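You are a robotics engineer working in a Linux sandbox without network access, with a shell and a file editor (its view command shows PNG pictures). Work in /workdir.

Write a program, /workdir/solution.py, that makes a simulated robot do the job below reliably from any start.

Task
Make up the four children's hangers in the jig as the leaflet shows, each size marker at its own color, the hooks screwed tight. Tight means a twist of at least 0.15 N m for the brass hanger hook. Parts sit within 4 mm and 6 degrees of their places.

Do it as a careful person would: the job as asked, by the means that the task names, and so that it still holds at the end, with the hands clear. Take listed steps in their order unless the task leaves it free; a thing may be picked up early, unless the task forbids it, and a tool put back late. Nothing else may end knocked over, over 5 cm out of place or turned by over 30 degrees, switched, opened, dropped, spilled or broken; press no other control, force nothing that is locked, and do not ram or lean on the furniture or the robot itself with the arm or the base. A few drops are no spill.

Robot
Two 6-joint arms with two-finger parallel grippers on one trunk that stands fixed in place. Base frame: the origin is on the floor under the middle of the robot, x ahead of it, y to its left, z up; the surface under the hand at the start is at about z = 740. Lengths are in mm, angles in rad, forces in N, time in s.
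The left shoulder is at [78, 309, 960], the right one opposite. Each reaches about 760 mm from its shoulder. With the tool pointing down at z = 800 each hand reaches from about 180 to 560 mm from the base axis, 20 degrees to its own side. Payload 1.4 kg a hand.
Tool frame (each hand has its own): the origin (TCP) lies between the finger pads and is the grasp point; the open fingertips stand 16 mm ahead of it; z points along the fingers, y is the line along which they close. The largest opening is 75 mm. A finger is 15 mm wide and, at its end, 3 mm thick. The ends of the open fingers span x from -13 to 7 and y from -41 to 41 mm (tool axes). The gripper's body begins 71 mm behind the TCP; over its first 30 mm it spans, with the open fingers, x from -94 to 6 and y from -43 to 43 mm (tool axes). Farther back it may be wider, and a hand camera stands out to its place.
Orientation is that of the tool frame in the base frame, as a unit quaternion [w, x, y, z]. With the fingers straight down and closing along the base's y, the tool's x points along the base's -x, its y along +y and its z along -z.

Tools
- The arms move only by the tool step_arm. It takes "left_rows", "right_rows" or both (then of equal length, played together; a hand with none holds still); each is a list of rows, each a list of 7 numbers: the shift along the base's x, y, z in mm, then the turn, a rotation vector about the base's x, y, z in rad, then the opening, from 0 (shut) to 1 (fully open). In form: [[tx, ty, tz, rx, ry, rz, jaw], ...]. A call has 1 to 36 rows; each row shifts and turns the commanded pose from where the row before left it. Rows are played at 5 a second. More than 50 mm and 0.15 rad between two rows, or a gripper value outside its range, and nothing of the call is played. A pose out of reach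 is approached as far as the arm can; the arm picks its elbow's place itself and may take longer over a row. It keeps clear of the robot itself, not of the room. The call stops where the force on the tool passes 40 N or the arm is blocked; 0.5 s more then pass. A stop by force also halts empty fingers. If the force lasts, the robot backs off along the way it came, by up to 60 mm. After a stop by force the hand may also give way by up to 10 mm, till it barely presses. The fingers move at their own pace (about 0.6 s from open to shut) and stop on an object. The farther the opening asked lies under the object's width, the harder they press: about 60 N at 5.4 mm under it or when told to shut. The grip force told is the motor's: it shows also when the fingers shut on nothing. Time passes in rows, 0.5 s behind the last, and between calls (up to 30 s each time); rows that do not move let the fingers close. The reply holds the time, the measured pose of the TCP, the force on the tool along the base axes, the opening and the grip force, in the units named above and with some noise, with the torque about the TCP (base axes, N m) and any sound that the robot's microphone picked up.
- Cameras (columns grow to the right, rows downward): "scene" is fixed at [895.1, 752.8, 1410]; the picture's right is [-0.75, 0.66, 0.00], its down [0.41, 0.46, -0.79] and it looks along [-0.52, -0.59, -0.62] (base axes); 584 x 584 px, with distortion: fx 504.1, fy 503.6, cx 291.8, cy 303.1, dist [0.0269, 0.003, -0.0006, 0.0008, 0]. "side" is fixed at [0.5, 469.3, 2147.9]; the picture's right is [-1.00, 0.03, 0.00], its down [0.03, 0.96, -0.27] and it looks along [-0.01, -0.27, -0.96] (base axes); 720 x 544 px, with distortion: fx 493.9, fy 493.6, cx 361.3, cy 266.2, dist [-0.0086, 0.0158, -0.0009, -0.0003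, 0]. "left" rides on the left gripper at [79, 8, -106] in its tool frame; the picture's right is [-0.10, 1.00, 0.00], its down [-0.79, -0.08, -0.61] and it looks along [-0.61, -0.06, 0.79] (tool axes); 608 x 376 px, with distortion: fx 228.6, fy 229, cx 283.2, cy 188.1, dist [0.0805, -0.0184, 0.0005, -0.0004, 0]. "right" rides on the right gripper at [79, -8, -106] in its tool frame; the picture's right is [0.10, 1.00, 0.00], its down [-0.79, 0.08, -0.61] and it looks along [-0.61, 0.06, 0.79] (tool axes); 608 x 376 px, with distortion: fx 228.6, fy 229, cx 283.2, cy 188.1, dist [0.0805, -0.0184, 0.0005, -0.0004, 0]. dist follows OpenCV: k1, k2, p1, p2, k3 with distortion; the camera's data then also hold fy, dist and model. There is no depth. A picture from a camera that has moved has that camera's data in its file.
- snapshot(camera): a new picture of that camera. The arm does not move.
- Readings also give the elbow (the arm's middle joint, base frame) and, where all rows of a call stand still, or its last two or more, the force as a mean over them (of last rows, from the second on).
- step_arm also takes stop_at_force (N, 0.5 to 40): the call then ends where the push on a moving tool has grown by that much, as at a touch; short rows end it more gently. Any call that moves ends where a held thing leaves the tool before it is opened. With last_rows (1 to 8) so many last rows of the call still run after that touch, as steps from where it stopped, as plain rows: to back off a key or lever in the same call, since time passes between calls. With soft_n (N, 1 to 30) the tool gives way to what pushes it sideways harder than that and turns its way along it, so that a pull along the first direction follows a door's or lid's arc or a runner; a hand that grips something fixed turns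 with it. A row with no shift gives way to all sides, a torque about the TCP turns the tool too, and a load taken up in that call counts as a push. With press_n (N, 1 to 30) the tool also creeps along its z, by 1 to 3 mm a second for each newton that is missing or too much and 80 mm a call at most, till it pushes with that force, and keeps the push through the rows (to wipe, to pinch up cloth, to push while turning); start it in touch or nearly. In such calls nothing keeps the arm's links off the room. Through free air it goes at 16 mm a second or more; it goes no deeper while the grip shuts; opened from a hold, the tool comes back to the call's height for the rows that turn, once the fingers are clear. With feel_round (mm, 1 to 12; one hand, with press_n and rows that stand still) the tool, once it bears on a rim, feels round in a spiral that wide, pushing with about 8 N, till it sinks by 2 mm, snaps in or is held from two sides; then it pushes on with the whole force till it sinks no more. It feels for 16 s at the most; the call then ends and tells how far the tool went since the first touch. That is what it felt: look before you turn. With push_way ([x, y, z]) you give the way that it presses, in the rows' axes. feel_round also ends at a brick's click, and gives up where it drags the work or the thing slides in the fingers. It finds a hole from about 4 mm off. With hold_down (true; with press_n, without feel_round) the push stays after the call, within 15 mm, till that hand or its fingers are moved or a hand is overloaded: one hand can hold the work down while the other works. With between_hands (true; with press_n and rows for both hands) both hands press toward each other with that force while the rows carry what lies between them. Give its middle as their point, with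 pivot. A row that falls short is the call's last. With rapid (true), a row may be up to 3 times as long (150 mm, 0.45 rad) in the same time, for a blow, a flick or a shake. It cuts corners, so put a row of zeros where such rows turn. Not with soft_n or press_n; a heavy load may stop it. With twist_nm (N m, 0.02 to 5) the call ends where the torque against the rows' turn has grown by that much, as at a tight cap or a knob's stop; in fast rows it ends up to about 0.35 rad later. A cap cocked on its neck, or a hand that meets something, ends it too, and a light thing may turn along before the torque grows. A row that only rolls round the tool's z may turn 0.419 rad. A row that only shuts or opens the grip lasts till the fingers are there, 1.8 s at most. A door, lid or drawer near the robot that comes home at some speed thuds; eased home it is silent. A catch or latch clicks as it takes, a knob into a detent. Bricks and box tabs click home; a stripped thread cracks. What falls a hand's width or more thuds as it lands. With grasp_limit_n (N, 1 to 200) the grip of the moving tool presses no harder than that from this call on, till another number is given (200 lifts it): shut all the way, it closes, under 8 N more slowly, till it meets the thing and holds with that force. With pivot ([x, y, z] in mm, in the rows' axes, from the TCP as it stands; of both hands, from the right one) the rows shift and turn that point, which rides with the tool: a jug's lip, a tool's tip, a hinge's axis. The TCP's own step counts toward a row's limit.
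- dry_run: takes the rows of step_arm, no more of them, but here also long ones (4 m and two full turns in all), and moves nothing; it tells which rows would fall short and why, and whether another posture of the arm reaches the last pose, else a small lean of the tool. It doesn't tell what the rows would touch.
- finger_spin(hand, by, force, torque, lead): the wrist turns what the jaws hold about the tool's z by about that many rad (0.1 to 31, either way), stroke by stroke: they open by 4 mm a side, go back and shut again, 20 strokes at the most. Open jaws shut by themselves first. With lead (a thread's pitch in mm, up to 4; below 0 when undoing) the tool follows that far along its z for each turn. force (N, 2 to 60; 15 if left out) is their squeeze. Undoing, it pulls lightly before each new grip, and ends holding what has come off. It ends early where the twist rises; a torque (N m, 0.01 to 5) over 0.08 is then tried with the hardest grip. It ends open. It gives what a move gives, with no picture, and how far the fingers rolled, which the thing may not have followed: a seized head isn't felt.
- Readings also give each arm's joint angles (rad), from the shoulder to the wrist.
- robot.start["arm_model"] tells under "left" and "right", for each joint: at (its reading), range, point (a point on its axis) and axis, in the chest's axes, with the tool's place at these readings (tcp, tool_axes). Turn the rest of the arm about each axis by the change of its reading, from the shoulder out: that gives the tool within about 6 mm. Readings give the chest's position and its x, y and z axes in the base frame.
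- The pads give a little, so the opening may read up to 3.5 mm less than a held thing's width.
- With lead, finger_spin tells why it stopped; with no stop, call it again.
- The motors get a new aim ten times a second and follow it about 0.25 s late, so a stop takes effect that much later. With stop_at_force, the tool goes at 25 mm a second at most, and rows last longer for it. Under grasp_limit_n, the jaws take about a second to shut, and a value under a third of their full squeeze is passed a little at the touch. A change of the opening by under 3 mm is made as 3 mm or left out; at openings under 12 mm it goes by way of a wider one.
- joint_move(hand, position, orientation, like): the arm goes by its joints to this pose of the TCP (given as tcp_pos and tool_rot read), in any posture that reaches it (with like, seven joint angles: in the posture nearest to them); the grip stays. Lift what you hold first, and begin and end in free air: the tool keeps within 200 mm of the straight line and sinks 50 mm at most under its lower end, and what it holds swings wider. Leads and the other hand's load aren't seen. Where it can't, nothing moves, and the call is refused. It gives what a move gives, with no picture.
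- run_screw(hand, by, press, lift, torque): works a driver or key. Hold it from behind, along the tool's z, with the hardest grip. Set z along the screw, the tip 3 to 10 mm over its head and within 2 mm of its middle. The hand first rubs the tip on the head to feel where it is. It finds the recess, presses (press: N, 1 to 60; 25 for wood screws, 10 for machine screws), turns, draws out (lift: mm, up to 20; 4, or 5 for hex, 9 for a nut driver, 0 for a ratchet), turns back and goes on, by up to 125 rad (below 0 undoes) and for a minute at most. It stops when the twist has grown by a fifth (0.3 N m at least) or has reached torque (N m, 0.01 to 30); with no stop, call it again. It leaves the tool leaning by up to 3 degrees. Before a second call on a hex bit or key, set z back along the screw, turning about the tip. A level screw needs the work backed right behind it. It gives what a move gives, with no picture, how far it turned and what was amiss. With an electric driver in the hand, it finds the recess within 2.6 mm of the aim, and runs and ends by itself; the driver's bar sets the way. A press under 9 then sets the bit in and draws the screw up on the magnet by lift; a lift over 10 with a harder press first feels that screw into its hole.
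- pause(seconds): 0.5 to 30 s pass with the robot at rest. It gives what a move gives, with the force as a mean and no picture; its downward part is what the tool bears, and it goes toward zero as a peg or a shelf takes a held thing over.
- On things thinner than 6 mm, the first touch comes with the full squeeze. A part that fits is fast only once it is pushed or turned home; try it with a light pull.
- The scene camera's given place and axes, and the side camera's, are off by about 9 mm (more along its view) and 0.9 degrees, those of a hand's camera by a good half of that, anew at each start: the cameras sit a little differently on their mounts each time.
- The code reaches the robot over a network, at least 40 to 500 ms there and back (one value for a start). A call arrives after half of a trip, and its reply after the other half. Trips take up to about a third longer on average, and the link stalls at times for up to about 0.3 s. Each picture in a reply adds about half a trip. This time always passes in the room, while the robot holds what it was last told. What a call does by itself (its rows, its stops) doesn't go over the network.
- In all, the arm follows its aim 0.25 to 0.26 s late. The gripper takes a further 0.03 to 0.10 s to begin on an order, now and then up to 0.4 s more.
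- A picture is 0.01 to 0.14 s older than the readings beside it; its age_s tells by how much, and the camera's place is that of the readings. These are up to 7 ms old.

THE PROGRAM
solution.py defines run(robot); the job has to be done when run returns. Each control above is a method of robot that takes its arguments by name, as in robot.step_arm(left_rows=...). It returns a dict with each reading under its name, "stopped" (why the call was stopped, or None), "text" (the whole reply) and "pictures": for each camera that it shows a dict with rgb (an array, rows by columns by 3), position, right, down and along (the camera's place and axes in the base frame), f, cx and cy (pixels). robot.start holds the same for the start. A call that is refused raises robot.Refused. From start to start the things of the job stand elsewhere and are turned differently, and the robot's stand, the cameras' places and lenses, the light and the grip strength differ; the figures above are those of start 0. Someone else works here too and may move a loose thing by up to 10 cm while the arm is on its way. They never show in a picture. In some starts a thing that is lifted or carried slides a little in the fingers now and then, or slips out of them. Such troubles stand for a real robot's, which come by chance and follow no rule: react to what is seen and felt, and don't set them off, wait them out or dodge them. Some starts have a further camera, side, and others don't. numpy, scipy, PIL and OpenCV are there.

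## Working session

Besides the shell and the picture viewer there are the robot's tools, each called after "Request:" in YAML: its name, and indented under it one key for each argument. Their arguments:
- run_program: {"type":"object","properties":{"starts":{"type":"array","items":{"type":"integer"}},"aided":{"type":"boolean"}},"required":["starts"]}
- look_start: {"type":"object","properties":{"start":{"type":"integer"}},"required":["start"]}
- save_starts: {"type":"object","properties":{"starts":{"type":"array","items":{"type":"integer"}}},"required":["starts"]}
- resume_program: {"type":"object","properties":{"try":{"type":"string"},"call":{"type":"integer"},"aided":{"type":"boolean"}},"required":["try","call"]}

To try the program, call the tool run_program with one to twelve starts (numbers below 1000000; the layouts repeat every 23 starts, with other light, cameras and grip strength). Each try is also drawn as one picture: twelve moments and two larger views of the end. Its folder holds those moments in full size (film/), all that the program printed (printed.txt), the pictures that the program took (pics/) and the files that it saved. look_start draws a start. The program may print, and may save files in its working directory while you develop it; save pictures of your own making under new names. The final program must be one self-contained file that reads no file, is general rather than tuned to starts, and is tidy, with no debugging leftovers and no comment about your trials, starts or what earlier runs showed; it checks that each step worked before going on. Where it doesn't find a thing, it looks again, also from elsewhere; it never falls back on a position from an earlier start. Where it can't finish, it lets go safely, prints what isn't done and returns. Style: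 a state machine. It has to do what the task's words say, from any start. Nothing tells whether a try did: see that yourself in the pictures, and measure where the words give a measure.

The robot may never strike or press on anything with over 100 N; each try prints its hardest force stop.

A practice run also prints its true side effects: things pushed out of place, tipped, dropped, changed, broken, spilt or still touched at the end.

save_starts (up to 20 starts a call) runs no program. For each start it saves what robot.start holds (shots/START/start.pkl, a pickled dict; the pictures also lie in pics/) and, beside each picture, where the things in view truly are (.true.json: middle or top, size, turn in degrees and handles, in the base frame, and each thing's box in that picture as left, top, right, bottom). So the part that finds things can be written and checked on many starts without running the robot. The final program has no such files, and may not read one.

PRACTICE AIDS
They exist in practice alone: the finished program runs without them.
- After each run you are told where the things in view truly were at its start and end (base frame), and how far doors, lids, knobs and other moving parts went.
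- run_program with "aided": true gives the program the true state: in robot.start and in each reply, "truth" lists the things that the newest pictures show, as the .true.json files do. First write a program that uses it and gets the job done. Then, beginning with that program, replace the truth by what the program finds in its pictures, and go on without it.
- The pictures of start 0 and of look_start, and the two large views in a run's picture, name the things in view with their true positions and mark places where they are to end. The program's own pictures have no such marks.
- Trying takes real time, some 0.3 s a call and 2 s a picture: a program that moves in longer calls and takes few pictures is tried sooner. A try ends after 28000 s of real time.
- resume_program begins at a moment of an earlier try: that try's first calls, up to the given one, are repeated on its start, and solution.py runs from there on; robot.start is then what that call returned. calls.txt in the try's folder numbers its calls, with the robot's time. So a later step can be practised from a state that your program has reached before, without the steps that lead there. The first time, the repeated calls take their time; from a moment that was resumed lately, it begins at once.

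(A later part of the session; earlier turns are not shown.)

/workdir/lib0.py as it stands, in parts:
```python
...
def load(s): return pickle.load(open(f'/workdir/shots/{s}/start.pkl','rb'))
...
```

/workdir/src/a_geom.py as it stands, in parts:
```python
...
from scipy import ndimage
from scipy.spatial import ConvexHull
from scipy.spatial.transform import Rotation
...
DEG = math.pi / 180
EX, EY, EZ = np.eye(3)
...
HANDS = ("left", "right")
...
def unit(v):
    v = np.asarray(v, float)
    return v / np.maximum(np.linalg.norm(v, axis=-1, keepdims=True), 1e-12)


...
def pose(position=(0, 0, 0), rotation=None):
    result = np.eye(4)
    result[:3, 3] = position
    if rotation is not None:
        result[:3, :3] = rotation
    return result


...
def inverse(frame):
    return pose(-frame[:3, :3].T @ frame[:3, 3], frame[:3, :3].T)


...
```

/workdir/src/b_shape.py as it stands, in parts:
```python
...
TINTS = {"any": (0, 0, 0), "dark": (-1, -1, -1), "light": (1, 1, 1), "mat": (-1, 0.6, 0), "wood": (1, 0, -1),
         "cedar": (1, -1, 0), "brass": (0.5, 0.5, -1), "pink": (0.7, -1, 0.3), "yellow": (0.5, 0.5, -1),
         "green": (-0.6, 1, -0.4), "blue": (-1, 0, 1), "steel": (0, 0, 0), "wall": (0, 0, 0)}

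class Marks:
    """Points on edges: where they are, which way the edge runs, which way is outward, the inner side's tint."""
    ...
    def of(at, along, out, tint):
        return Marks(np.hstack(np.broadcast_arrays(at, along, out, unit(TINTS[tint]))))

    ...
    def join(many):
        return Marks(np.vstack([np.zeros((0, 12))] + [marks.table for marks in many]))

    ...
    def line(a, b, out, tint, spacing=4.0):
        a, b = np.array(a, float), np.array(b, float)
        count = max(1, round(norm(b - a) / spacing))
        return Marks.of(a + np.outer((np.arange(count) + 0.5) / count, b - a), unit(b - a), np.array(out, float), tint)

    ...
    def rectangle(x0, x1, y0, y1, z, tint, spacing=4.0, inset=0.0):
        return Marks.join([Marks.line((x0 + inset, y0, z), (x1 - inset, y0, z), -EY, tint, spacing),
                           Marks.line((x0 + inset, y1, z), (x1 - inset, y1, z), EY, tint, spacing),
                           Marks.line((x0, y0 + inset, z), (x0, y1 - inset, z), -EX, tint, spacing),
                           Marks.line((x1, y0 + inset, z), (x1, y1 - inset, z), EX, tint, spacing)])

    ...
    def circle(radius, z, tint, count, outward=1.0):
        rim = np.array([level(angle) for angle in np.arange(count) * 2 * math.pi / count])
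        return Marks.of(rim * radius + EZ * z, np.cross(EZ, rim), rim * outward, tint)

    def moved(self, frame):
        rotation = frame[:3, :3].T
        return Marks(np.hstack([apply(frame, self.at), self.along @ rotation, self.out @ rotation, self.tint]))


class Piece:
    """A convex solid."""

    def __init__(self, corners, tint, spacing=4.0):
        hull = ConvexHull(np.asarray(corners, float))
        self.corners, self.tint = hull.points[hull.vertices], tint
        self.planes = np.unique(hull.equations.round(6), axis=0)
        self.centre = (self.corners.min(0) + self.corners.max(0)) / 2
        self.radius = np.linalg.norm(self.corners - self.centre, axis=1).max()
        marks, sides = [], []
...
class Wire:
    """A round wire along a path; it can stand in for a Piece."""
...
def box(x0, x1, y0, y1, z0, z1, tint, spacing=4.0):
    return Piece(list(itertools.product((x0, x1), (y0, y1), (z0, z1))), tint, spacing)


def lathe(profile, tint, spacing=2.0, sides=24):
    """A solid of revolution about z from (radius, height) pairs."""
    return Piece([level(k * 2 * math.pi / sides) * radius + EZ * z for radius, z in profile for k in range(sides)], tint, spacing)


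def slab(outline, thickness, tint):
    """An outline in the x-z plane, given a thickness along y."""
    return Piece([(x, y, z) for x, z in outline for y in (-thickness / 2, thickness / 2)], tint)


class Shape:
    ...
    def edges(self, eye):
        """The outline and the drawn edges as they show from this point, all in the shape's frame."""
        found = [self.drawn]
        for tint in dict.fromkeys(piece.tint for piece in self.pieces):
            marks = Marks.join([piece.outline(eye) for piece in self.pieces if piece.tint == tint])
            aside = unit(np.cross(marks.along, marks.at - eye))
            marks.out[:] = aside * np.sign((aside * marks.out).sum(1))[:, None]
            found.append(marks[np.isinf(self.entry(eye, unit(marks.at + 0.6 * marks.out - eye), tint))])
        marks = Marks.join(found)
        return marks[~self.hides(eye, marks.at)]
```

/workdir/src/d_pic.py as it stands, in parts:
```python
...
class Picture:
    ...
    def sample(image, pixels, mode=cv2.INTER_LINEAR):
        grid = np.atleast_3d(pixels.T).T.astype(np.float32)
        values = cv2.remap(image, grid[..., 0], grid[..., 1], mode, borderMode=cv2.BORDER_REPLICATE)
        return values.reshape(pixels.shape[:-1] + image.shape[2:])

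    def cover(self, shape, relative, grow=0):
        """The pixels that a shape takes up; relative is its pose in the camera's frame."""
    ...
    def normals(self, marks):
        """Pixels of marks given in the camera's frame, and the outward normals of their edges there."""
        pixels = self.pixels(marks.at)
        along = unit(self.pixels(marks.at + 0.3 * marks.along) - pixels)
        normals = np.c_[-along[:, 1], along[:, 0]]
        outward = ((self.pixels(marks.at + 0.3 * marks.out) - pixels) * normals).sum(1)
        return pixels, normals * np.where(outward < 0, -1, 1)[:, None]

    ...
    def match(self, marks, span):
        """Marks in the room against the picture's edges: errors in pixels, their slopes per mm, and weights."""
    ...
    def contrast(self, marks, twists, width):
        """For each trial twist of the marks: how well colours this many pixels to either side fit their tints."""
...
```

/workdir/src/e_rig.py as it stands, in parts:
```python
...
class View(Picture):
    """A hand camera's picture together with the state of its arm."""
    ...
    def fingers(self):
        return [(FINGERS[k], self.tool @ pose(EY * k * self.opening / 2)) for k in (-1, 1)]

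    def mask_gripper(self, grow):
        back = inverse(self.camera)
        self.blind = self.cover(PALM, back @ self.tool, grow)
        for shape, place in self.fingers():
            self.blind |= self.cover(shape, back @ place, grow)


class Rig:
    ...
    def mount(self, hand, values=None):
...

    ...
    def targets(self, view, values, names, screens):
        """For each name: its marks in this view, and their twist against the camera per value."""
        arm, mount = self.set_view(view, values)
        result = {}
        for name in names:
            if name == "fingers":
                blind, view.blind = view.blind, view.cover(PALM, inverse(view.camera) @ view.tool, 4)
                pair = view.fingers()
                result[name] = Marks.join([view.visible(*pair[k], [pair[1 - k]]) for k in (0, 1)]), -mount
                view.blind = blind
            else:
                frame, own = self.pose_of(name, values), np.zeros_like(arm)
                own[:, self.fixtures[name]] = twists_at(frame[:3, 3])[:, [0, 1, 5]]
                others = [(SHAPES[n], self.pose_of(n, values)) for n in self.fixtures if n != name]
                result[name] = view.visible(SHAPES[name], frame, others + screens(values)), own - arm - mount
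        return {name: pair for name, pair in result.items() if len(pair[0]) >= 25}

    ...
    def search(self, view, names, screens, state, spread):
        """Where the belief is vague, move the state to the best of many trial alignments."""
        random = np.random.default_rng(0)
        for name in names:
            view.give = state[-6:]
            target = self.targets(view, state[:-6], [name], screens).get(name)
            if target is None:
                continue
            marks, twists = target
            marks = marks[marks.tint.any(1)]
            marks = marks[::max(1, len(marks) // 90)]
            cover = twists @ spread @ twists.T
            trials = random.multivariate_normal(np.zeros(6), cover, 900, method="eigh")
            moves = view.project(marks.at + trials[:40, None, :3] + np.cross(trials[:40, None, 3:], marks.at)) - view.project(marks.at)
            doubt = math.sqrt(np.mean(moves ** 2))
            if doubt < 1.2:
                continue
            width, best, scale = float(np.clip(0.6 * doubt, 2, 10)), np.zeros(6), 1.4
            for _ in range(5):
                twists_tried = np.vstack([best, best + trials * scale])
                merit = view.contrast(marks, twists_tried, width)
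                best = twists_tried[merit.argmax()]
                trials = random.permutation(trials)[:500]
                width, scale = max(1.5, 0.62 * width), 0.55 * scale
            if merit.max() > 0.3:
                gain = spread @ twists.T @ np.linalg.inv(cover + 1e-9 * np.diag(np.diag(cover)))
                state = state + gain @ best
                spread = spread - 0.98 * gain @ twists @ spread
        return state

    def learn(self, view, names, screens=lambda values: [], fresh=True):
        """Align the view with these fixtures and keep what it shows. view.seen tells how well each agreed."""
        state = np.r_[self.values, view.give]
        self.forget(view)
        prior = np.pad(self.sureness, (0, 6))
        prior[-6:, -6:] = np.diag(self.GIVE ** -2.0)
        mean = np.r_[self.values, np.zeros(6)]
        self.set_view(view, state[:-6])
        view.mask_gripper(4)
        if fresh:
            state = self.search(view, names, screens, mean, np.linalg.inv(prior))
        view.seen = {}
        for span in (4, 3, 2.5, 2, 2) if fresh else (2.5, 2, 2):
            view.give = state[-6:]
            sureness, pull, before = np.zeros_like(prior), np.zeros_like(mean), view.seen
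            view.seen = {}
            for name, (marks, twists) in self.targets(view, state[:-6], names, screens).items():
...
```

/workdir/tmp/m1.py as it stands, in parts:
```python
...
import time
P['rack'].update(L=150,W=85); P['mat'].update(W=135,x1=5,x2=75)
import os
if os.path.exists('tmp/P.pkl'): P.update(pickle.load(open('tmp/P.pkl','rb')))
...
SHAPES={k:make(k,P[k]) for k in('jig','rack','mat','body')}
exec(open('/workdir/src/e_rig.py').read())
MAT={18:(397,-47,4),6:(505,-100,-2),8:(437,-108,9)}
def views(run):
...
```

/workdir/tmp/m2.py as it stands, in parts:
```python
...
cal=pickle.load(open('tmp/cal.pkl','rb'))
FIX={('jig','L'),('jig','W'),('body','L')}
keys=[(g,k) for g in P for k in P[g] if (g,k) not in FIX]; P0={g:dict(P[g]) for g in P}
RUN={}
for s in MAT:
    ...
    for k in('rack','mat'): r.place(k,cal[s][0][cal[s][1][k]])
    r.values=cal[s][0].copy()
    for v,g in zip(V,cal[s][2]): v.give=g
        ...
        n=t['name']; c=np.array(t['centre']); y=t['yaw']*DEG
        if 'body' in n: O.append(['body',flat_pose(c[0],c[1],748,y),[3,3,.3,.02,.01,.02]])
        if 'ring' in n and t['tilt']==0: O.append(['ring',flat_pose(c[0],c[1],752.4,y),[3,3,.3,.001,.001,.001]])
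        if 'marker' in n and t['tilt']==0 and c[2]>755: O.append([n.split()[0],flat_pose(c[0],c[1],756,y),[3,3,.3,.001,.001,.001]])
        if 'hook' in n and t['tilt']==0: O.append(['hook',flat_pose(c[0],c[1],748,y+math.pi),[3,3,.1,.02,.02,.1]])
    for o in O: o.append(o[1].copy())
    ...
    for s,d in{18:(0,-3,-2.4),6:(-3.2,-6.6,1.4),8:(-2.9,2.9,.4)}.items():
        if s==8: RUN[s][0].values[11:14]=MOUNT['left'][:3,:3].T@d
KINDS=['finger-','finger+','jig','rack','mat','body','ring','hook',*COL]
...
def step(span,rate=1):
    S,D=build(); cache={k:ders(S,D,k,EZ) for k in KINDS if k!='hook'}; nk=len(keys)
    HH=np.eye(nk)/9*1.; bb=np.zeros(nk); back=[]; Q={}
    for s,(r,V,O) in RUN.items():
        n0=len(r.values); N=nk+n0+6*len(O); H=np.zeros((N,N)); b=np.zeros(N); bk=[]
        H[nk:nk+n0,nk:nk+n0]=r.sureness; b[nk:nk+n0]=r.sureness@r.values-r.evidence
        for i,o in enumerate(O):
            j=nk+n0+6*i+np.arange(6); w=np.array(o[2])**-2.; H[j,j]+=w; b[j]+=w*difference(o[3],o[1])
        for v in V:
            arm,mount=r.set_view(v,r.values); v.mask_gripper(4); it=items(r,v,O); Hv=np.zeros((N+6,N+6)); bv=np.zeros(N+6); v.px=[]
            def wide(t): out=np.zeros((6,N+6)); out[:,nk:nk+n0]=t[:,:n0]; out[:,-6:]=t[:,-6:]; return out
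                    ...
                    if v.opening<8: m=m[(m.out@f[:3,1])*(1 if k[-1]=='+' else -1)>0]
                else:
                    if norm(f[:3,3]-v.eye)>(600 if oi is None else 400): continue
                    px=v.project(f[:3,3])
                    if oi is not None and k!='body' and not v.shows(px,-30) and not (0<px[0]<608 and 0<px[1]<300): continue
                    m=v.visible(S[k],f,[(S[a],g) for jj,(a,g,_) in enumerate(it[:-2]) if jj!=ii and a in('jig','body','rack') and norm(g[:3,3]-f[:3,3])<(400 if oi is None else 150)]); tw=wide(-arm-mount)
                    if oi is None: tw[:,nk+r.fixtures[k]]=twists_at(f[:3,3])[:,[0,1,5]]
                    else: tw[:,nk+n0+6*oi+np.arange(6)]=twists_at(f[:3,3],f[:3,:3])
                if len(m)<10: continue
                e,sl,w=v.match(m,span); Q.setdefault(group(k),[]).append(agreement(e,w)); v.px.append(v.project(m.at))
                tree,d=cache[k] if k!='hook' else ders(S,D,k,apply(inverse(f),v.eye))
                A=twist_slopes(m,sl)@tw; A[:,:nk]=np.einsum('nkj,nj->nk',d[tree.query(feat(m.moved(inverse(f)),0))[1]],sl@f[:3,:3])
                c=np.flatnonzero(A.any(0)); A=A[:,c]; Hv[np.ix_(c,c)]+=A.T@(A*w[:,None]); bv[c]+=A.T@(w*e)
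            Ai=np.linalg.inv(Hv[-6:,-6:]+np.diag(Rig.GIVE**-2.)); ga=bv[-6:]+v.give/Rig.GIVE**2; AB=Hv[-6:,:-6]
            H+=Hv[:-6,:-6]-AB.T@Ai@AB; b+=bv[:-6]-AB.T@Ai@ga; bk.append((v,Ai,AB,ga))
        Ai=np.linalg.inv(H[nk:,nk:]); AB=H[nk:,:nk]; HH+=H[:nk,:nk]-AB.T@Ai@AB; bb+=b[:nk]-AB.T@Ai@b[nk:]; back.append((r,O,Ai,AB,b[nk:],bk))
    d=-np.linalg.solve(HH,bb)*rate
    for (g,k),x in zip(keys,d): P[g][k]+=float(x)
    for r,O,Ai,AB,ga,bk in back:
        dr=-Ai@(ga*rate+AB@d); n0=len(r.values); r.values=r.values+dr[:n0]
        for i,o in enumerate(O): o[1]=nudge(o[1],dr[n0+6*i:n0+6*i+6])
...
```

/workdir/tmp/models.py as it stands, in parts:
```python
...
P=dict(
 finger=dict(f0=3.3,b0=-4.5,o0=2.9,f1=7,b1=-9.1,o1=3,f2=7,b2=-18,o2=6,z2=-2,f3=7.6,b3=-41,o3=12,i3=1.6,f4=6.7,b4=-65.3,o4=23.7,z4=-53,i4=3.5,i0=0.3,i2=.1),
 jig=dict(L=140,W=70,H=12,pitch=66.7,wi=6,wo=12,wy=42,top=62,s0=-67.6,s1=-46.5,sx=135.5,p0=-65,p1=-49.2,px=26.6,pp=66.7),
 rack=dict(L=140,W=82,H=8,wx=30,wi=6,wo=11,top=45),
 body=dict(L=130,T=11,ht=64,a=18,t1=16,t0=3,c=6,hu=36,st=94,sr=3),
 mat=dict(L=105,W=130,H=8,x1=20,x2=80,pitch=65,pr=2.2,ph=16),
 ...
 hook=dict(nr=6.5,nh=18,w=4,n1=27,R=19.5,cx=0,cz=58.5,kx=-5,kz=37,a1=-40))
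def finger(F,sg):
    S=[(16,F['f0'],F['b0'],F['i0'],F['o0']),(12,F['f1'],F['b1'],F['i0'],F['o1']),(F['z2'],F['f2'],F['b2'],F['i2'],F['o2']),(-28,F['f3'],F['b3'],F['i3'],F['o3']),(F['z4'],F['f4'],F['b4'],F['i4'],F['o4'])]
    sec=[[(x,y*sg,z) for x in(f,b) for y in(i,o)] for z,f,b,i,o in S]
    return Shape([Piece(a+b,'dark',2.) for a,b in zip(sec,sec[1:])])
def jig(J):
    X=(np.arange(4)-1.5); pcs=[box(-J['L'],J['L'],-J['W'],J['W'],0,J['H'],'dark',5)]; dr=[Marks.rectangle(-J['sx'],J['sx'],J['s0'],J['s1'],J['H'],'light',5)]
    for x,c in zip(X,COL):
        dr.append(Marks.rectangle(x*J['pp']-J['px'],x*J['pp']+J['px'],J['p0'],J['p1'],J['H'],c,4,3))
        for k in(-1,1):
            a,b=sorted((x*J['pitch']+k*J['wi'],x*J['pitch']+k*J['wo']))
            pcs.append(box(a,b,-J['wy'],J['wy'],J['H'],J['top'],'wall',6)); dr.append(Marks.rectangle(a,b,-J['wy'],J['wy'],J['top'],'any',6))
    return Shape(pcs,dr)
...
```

View /workdir/tmp/a.png

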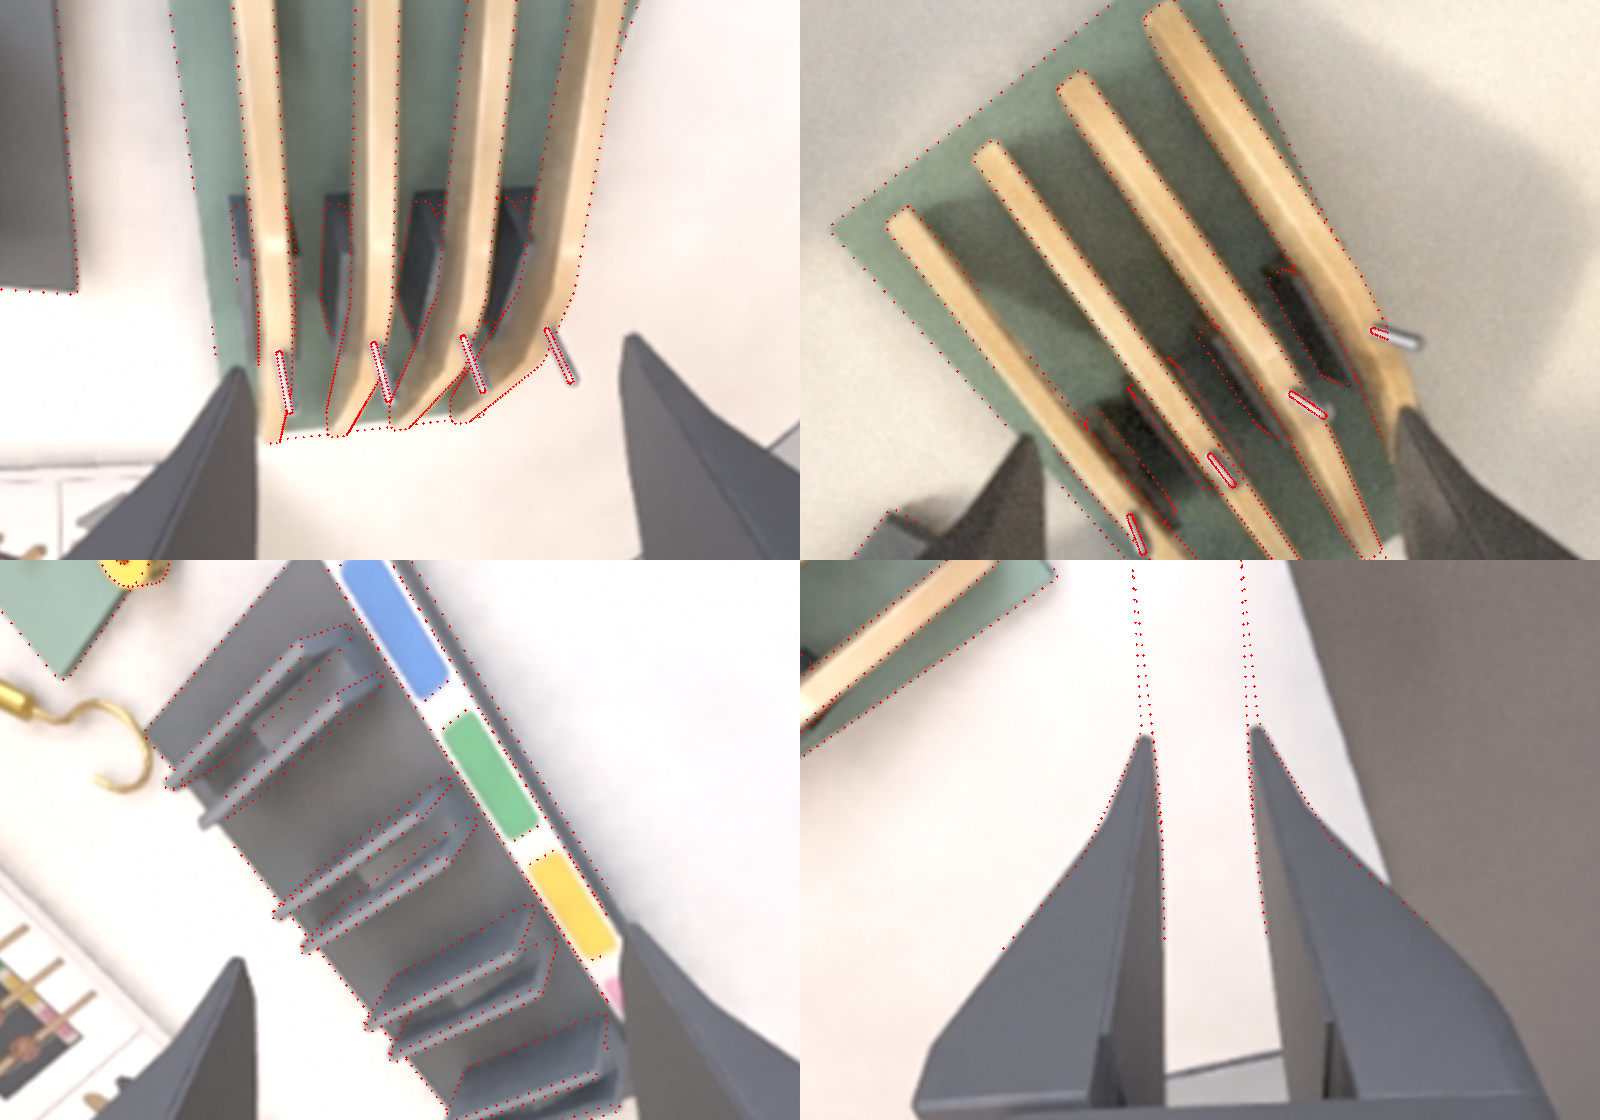

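```bash
cd /workdir && rm tmp/P.pkl tmp/st.pkl && python3 - <<'EOF'
s=open('tmp/models.py').read()
a=s.index('P=dict('); b=s.index('def finger')
s=s[:a]+'''P=dict(
 finger=dict(f0=3.3,b0=-4.5,o0=2.2,f1=6.5,b1=-9.1,o1=2.6,f2=7,b2=-15,o2=4.5,z2=2,f3=7.6,b3=-41,o3=11,i3=1.6,f4=6.7,b4=-65.3,o4=23.7,z4=-52,i4=3.5,i0=0.,i2=0.),
 jig=dict(L=140,W=70,H=14,pitch=66,wi=7,wo=12,wy=42,top=61,s0=-67.4,s1=-46.5,sx=135.3,p0=-65,p1=-49.2,px=26.6,pp=66),
 rack=dict(L=145,W=85,H=8,wx=30,wi=6,wo=10,top=45),
 body=dict(L=130,T=11,ht=62,a=22,t1=13.5,t0=4,c=9,hu=36,st=94,sr=3),
 mat=dict(L=105,W=135,H=8,x1=0,x2=70,pitch=66,pr=2.2,ph=16),
 ring=dict(r=18,h=9,hole=3.5), marker=dict(r=10.5,h=16,hole=3.5),
 hook=dict(nr=7,nh=16,w=3.8,n1=25,R=19.8,cx=0,cz=57.5,kx=-3,kz=33,a1=-34),
 edge=dict(bias=0,off=0))
'''+s[b:]
s=s.replace("dr.append(Marks.rectangle(x*J['pp']-J['px'],x*J['pp']+J['px'],J['p0'],J['p1'],J['H'],c,4,3))","dr+=[Marks.line((x*J['pp']+k*J['px'],-62,J['H']),(x*J['pp']+k*J['px'],-52,J['H']),EX*k,c,2.5) for k in(-1,1)]")
s=s.replace("Piece(a+b,'dark',2.)","Piece(a+b,'dark',1. if a[0][2]==16 else 2.)")
open('tmp/models.py','w').write(s)
s=open('tmp/m1.py').read().replace("P['rack'].update(L=150,W=85); P['mat'].update(W=135,x1=5,x2=75)\n","P0={g:dict(P[g]) for g in P}\n").replace("MAT={18:(397,-47,4),6:(505,-100,-2),8:(437,-108,9)}","MAT={18:(408,-50,4),6:(497,-95,0),8:(438,-96,8.5)}")
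open('tmp/m1.py','w').write(s)
s=open('tmp/m2.py').read()
s=s.replace("FIX={('jig','L'),('jig','W'),('body','L')}","FIX={('body','st'),('body','sr'),('jig','p0'),('jig','p1')}|{('rack',k) for k in('wx','wi','wo','top')}").replace("; P0={g:dict(P[g]) for g in P}","")
s=s.replace("[3,3,.3,","[.5,.5,.3,").replace("[3,3,.1,","[.5,.5,.1,")
s=s.replace("HH=np.eye(nk)/9*1.; bb=np.zeros(nk)","sg=np.array([.4 if g=='finger' and k[1] in '01' else 1.5 for g,k in keys]); HH=np.diag(sg**-2.); bb=np.array([P[g][k]-P0[g][k] for g,k in keys])/sg**2")
s=s.replace("                if len(m)<10: continue","                if k in('body','rack'): m=m[m.tint.any(1)]\n                if len(m)<10: continue")
s=s.replace("e,sl,w=v.match(m,span);","e,sl,w=v.match(m,span); px,nn=v.normals(m.moved(inverse(v.camera))); px=px-nn*e[:,None]; con=np.tanh(np.log((v.sample(v.smooth,px+2*nn).mean(1)+2)/(v.sample(v.smooth,px-2*nn).mean(1)+2))); e=e-P['edge']['bias']*con;")
s=s.replace("                c=np.flatnonzero","                A[:,keys.index(('edge','bias'))]=-con\n                c=np.flatnonzero")
s=s.replace("if s==8: RUN","RUN")
s=s.replace("    r.values=cal[s][0].copy()","    r.values=cal[s][0].copy(); r.values[r.fixtures['rack']]=[*np.mean([t['centre'] for t in T if 'body' in t['name']],0)[:2],np.mean([t['yaw'] for t in T if 'body' in t['name']])*DEG]")
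open('tmp/m2.py','w').write(s)
EOF
python3 tmp/m1.py | grep -v '^j:' ; time python3 tmp/m2.py 4 4 4 4 3 3 3 3 3 2.5 2.5 2 2 2 2 2 2 2
```

```text
18 10 s
left [ 0.44 -1.31 -2.34 -0.51  1.42 -1.32  0.1   0.67  0.8   0.44  0.39 -2.78  1.12 -0.65 -0.3  -0.11 -0.3 ] [0.06 0.04 0.05 0.07 0.06 0.08]
right [-0.28 -0.54  0.12  0.29 -0.6  -2.29  0.1  -0.05  0.52  0.49 -0.13 -2.14  3.37 -1.11  0.06  0.3  -0.07] [0.05 0.06 0.05 0.06 0.11 0.07]
{'jig': array([451.93, 273.38,  95.58]), 'rack': array([439.76, 546.26,  -9.19]), 'mat': array([408.19, -48.64,   4.48])}
6 9 s
left [ 0.18 -2.    1.24 -2.25 -0.25 -2.84  0.07  0.2  -0.03  0.42  0.09 -5.75  1.55  4.4  -0.66 -0.38 -0.17] [0.06 0.04 0.02 0.04 0.06 0.07]
right [-0.65  1.47  0.33  2.43 -0.49 -2.39 -0.03 -0.39  0.72 -0.08 -0.01 -0.52 -6.81  2.76  0.04  0.32 -0.14] [0.05 0.07 0.05 0.06 0.05 0.09]
{'jig': array([509.48, 219.11, -90.37]), 'rack': array([543.87, 492.98,   9.99]), 'mat': array([496.74, -96.82,  -0.42])}
8 9 s
left [ 1.04 -0.45 -0.39 -0.2   1.5  -5.18  0.06  0.11  0.92  0.27  0.24  3.46  0.64  3.52  0.4  -0.04  0.24] [0.05 0.03 0.03 0.05 0.07 0.05]
right [-1.12 -0.84  2.01  0.7  -1.62  0.84  0.08 -0.28  0.81  0.01 -0.05 -1.91 -0.34 -7.4  -0.03  0.32 -0.01] [0.05 0.08 0.05 0.06 0.12 0.09]
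{'jig': array([417.75, 209.28,   9.99]), 'rack': array([501.89, 463.55,   4.55]), 'mat': array([435.4 , -98.04,   8.36])}
{'jig': 0.76, 'rack': 0.8, 'body': 0.88, 'mat': 0.71, 'hook': 0.9, 'marker': 0.89, 'ring': 0.96, 'finger': 0.72}
finger {'f0': 3.75, 'b0': -4.51, 'o0': 2.2, 'f1': 7.54, 'b1': -8.71, 'o1': 2.66, 'f2': 4.91, 'b2': -11.42, 'o2': 4.43, 'z2': 7.16, 'f3': 7.93, 'b3': -44.56, 'o3': 11.78, 'i3': 1.61, 'f4': 4.66, 'b4': -65.3, 'o4': 25.42, 'z4': -50.65, 'i4': 3.5, 'i0': 0.18, 'i2': -0.31}
jig {'L': 139.66, 'W': 69.4, 'H': 14.92, 'pitch': 66.04, 'wi': 7.78, 'wo': 11.91, 'wy': 42.03, 'top': 60.97, 's0': -67.15, 's1': -46.67, 'sx': 135.21, 'p0': -65, 'p1': -49.2, 'px': 27.13, 'pp': 66.13}
rack {'L': 141.69, 'W': 85.08, 'H': 6.02, 'wx': 30, 'wi': 6, 'wo': 10, 'top': 45}
body {'L': 128.82, 'T': 10.2, 'ht': 60.55, 'a': 22.07, 't1': 13.99, 't0': 3.49, 'c': 9.06, 'hu': 34.62, 'st': 94, 'sr': 3}
mat {'L': 105.13, 'W': 135.33, 'H': 6.41, 'x1': 0.02, 'x2': 70.19, 'pitch': 66.16, 'pr': 2.14, 'ph': 15.82}
ring {'r': 18.0, 'h': 9.27, 'hole': 3.63}
marker {'r': 10.4, 'h': 16.24, 'hole': 3.54}
hook {'nr': 6.99, 'nh': 15.97, 'w': 3.93, 'n1': 25.19, 'R': 19.81, 'cx': -0.18, 'cz': 57.32, 'kx': -1.35, 'kz': 31.68, 'a1': -33.98}
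edge {'bias': 0.16, 'off': 0.0}
18 left [ 0.7  -1.2  -2.38 -0.54  1.49 -1.44  0.12  0.64  0.42  0.99  0.23 -3.19  1.04 -0.11 -0.21  0.03 -0.56] [0.06 0.07 0.06 0.07 0.1  0.07]
18 right [-0.32 -0.09 -0.31  0.25 -0.67 -2.12  0.06  0.01  0.6   0.63 -0.15 -2.33  2.72  0.24  0.12  0.34 -0.21] [0.09 0.07 0.05 0.06 0.15 0.08]
bl[-0.3 -0.4 -0.6] ho[-0.5 -0.1 -0.2] ho[-0.6 -1.2 -0.1] ho[-0.6 -1.  -0.1] ri[-0.4 -1.3 -0.3] ri[-0.3 -0.5 -0.4] ri[-0.3 -0.4 -0.4] ri[-0.4 -0.5 -0.4] bo[-0.4  0.1  0.4] bo[-0.1  0.8  0.3] bo[-0.7  0.3  0.3] bo[-0.1  1.1 -0. ] pi[-0.  -0.4 -0.5]
6 left [-0.04 -1.99 -0.08 -1.71 -0.32 -2.83  0.1   0.36 -0.    0.98  0.11 -5.95  1.36  5.25 -0.58 -0.28 -0.2 ] [0.08 0.03 0.02 0.03 0.06 0.06]
6 right [-0.63  1.95  1.72  2.46 -0.56 -2.77 -0.02 -0.78  0.8  -0.43 -0.19 -0.61 -6.3   2.31  0.05  0.33  0.09] [0.06 0.11 0.09 0.1  0.08 0.12]
bl[-0.2 -0.6 -0.7] ri[-0.5 -0.6 -0.5] gr[-0.8 -0.7 -0.4] bo[1.4 0.7 0.2] bo[ 0.6 -0.1  0.3] bo[ 0.6  0.1 -0. ] bo[ 0.9  0.7 -0.3] pi[-0.6 -0.7 -0.4] ye[ 0.2 -0.2 -0.8]
8 left [ 0.95 -0.41 -0.92 -0.35  1.49 -5.25  0.04  0.26  0.52  0.83  0.08  3.48  1.47  3.75  0.58 -0.02  0.13] [0.08 0.04 0.06 0.13 0.12 0.05]
8 right [-1.04  0.04  1.14  0.85 -1.65  0.73  0.02 -0.21  0.51 -0.07 -0.04 -2.13 -0.69 -6.35  0.    0.36  0.03] [0.08 0.06 0.07 0.05 0.14 0.09]
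bl[-2.1  0.1 -0.7] ri[-1.9  0.2 -0.6] ri[-2.4  0.1 -0.4] ri[-1.5  0.1 -0.5] ri[-2.5  0.3 -0.3] bo[1.6 0.5 0.1] bo[ 0.8  0.8 -0.1] bo[ 1.1  0.9 -0.2] bo[ 0.3  0.9 -0.3] pi[-1.8 -0.  -0.5]
real	2m0.799s
user	2m47.489s
sys	0m0.965s
```

```bash
cd /workdir && cat > src/c_models.py <<'EOF'


# ======================================================================================
# The gripper and the things of the job
# ======================================================================================

def camera_mount(position, axes):
    u, _, vt = np.linalg.svd(np.array(axes))
    return pose(position, u @ vt)


MOUNT = {"left": camera_mount((79.54, 8.17, -107.31), [[-.09751, -.78698, -.60922], [.99523, -.0772, -.05957], [-.00015, -.61213, .79076]]),
         "right": camera_mount((80.28, -8.55, -107.18), [[.09732, -.78711, -.60909], [.99525, .07708, .05941], [.00019, -.61198, .79087]])}
WIDEST = 75.0
FINGERTIP = 16.0

COLOURS = ("pink", "yellow", "green", "blue")
SLOTS = (-99.0, -33.0, 33.0, 99.0)
RACK_SLOTS = (-60.0, -20.0, 20.0, 60.0)
PEGS = [(x, y) for x in (0.0, 70.0) for y in SLOTS]
PLATE = 8.0
JIG_TOP, WALLS = 62.0, 24.0
BODY_TOP, STUD_TOP, BODY_WIDTH = 62.0, 94.0, 11.0
RING_RADIUS, RING_HEIGHT = 18.0, 9.0
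MARKER_RADIUS, MARKER_HEIGHT = 10.5, 16.0
NUT_RADIUS, NUT_HEIGHT, WIRE, LOOP_RADIUS, LOOP_CENTRE = 7.0, 16.0, 3.9, 19.9, 57.6


def finger_shape(side):
    """Cross-sections are (z, front x, back x, inner y, outer y)."""
    sections = [(16, 3.75, -4.5, 0.2, 2.2), (12, 7.5, -8.7, 0.2, 2.65), (7.2, 4.9, -11.4, -0.3, 4.4),
                (-28, 7.9, -44.5, 1.6, 11.8), (-50.6, 4.7, -65.3, 3.5, 25.4)]
    rings = [[(x, y * side, z) for x in (front, back) for y in (inner, outer)] for z, front, back, inner, outer in sections]
    return Shape([Piece(a + b, "dark", 1.0 if a is rings[0] else 2.0) for a, b in zip(rings, rings[1:])])


def jig_shape():
    pieces = [box(-139.7, 139.7, -69.4, 69.4, 0, 15, "dark", 5)]
    drawn = [Marks.rectangle(-135.2, 135.2, -67.15, -46.7, 15, "light", 5)]
    for x, colour in zip(SLOTS, COLOURS):
        for side in (-1, 1):
            a, b = sorted((x + side * 7.8, x + side * 11.9))
            pieces.append(box(a, b, -42, 42, 15, 61, "wall", 6))
            drawn.append(Marks.rectangle(a, b, -42, 42, 61, "any", 6))
            drawn.append(Marks.line((x + side * 27.1, -62, 15), (x + side * 27.1, -52, 15), EX * side, colour, 2.5))
    return Shape(pieces, drawn)


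def rack_shape():
    return Shape([box(-141.7, 141.7, -85, 85, 0, 6.3, "mat", 5)] + [box(-30, 30, y - 11, y + 11, 6.3, 45, None) for y in RACK_SLOTS])


def mat_shape():
    peg = lathe([(2.15, 6.5), (2.15, 16)], "wood", sides=8).corners
    return Shape([box(-105.1, 105.1, -135.2, 135.2, 0, 6.5, "mat", 5)] + [Piece(peg + (x, y, 0), "wood", 2) for x, y in PEGS])


def body_shape():
    half = [(0, 34.6), (0, 60.6), (22, 60.6), (128.8, 14), (128.8, 3.5), (119.8, 0)]
    halves = [slab([(side * x, z) for x, z in half], 10.3, "wood") for side in (-1, 1)]
    return Shape(halves + [lathe([(3, 60.6), (3, STUD_TOP)], None, sides=12)])


def disc_shape(radius, height, tint):
    holes = [Marks.circle(3.55, side * height / 2, tint, 12, -1) for side in (-1, 1)]
    return Shape([lathe([(radius, -height / 2), (radius, height / 2)], tint, 3, 32)], holes)


def loop_point(angle):
    return np.array([LOOP_RADIUS * math.cos(angle), 0, LOOP_CENTRE + LOOP_RADIUS * math.sin(angle)])


def hook_shape():
    """The nut's foot is at the origin, the loop stands in the x-z plane and is open toward +x."""
    knots = [(0, 0, NUT_HEIGHT), (0, 0, 20.6), (0, 0, 25.2), (-1.35, 0, 31.7)] + [loop_point(a) for a in np.linspace(215, -34, 12) * DEG]
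    path = np.array(splev(np.linspace(0, 1, 64), splprep(np.array(knots).T, s=0)[0])).T
    return Shape([lathe([(NUT_RADIUS, 0), (NUT_RADIUS, NUT_HEIGHT)], "brass", 2, 16), Wire(path, WIRE, "brass")])


FINGERS = {side: finger_shape(side) for side in (-1, 1)}
PALM = Shape([box(-94, 10, -62, 62, -101, -50, "dark")])
SHAPES = {"jig": jig_shape(), "rack": rack_shape(), "mat": mat_shape(), "body": body_shape(), "hook": hook_shape(),
          "ring": disc_shape(RING_RADIUS, RING_HEIGHT + 0.2, "cedar"),
          **{colour: disc_shape(MARKER_RADIUS - 0.1, MARKER_HEIGHT + 0.2, colour) for colour in COLOURS}}
EOF
python3 - <<'EOF'
s=open('/workdir/src/a_geom.py').read()
s=s.replace("from scipy.spatial import ConvexHull","from scipy.interpolate import splev, splprep\nfrom scipy.spatial import ConvexHull")
open('/workdir/src/a_geom.py','w').write(s)
s=open('/workdir/src/b_shape.py').read()
s=s.replace("unit(TINTS[tint])","unit(TINTS[tint or \"any\"])").replace("for tint in dict.fromkeys(piece.tint for piece in self.pieces):","for tint in dict.fromkeys(piece.tint for piece in self.pieces if piece.tint):").replace('"steel": (0, 0, 0), ','')
s=s.replace('"""A convex solid."""','"""A convex solid. One without a tint only stands in the way."""')
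open('/workdir/src/b_shape.py','w').write(s)
EOF
cat > dev.py <<'EOF'
import sys,os,time; sys.path[:0]=['/workdir']
from lib0 import *
exec(compile(''.join(open(f).read() for f in sorted(glob.glob('/workdir/src/*.py'))),'/workdir/tmp/all.py','exec'))
open('/workdir/tmp/all.py','w').write(''.join(open(f).read() for f in sorted(glob.glob('/workdir/src/*.py'))))
np.set_printoptions(suppress=True,precision=2,linewidth=200)
def draw(p,px,fx=2,g=.8,col=(0,0,255)):
    im=cv2.resize((255*(p.rgb[:,:,::-1]/255.)**g).astype(np.uint8),None,fx=fx,fy=fx,interpolation=cv2.INTER_CUBIC)
    for u in px: cv2.circle(im,tuple(np.round(((u+.5)*fx-.5)*16).astype(int)),12,col,-1,shift=4)
    return im
EOF
cat > tmp/t1.py <<'EOF'
import sys; sys.path.insert(0,'/workdir')
from dev import *
E={h:[] for h in HANDS}
for s in range(23):
    d=load(s); r=Rig(); q=[]
    for h in HANDS:
        v=View(d['pictures'][h],h,75.); r.learn(v,['fingers']); q.append(v.seen['fingers']); E[h].append(np.r_[r.mount(h)[:3,3]-MOUNT[h][:3,3],r.values[r.index[h][14:]]/DEG,q[-1]])
for h in HANDS:
    e=np.array(E[h]); print(e[:,-1]); e=e[e[:,-1]>.5]; print(e.mean(0),e.std(0))
EOF
python3 tmp/t1.py
```

```text
[0.77 0.51 0.1  0.1  0.77 0.62 0.71 0.06 0.06 0.64 0.47 0.51 0.5  0.05 0.03 0.07 0.47 0.31 0.5  0.1  0.81 0.05 0.52]
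[-0.37 -2.65 -1.18 -0.09 -0.01 -0.    0.64] [5.5  3.1  6.62 0.06 0.06 0.17 0.12]
[0.71 0.82 0.08 0.37 0.09 0.17 0.32 0.82 0.42 0.75 0.26 0.07 0.36 0.84 0.37 0.66 0.06 0.83 0.62 0.78 0.61 0.78 0.74]
[-1.78  1.1   0.7  -0.06  0.02 -0.04  0.75] [2.34 2.3  3.04 0.06 0.07 0.22 0.08]
```

```bash
cd /workdir && python3 - <<'EOF'
s=open('src/e_rig.py').read()
s=s.replace('''    def mask_gripper(self, grow):
        back = inverse(self.camera)
        self.blind = self.cover(PALM, back @ self.tool, grow)
        for shape, place in self.fingers():
''','''    def mask_gripper(self, grow, fingers=True):
        back = inverse(self.camera)
        self.blind = self.cover(PALM, back @ self.tool, grow)
        for shape, place in self.fingers() if fingers else []:
''')
s=s.replace('''                blind, view.blind = view.blind, view.cover(PALM, inverse(view.camera) @ view.tool, 4)
''','').replace('''                view.blind = blind
''','')
s=s.replace("view.mask_gripper(4)",'view.mask_gripper(4, "fingers" not in names)')
s=s.replace('''            width, best, scale = float(np.clip(0.6 * doubt, 2, 10)), np.zeros(6), 1.4
            for _ in range(5):
                twists_tried = np.vstack([best, best + trials * scale])
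                merit = view.contrast(marks, twists_tried, width)
                best = twists_tried[merit.argmax()]
                trials = random.permutation(trials)[:500]
                width, scale = max(1.5, 0.62 * width), 0.55 * scale
            if merit.max() > 0.3:
                gain = spread @ twists.T @ np.linalg.inv(cover + 1e-9 * np.diag(np.diag(cover)))
                state = state + gain @ best
''','''            width, best, scale = float(np.clip(0.5 * doubt, 2, 10)), np.zeros((1, 6)), 1.4
            for _ in range(5):
                tried = np.vstack([best, best[random.integers(len(best), size=len(trials))] + trials * scale])
                merit = view.contrast(marks, tried, width)
                best = tried[np.argsort(-merit)[:10]]
                trials = random.permutation(trials)[:700]
                width, scale = max(1.5, 0.62 * width), 0.5 * scale
            if merit.max() > 0.3:
                gain = spread @ twists.T @ np.linalg.inv(cover + 1e-9 * np.diag(np.diag(cover)))
                state = state + gain @ best[0]
''').replace("cover, 900,","cover, 1500,")
open('src/e_rig.py','w').write(s)
EOF
time python3 tmp/t1.py
```

```text
[0.73 0.63 0.75 0.67 0.77 0.64 0.66 0.55 0.4  0.65 0.71 0.5  0.59 0.44 0.54 0.64 0.46 0.38 0.52 0.36 0.79 0.55 0.83]
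[-0.33 -1.01  0.69 -0.02  0.02  0.02  0.66] [3.53 3.81 3.16 0.07 0.08 0.19 0.09]
[0.74 0.83 0.76 0.77 0.64 0.6  0.77 0.78 0.83 0.75 0.63 0.78 0.82 0.85 0.76 0.71 0.6  0.81 0.82 0.79 0.71 0.8  0.77]
[-0.45  0.38  1.77 -0.02  0.01 -0.05  0.75] [4.13 2.59 4.36 0.07 0.08 0.2  0.07]
real	0m8.242s
user	0m7.651s
sys	0m0.933s
```

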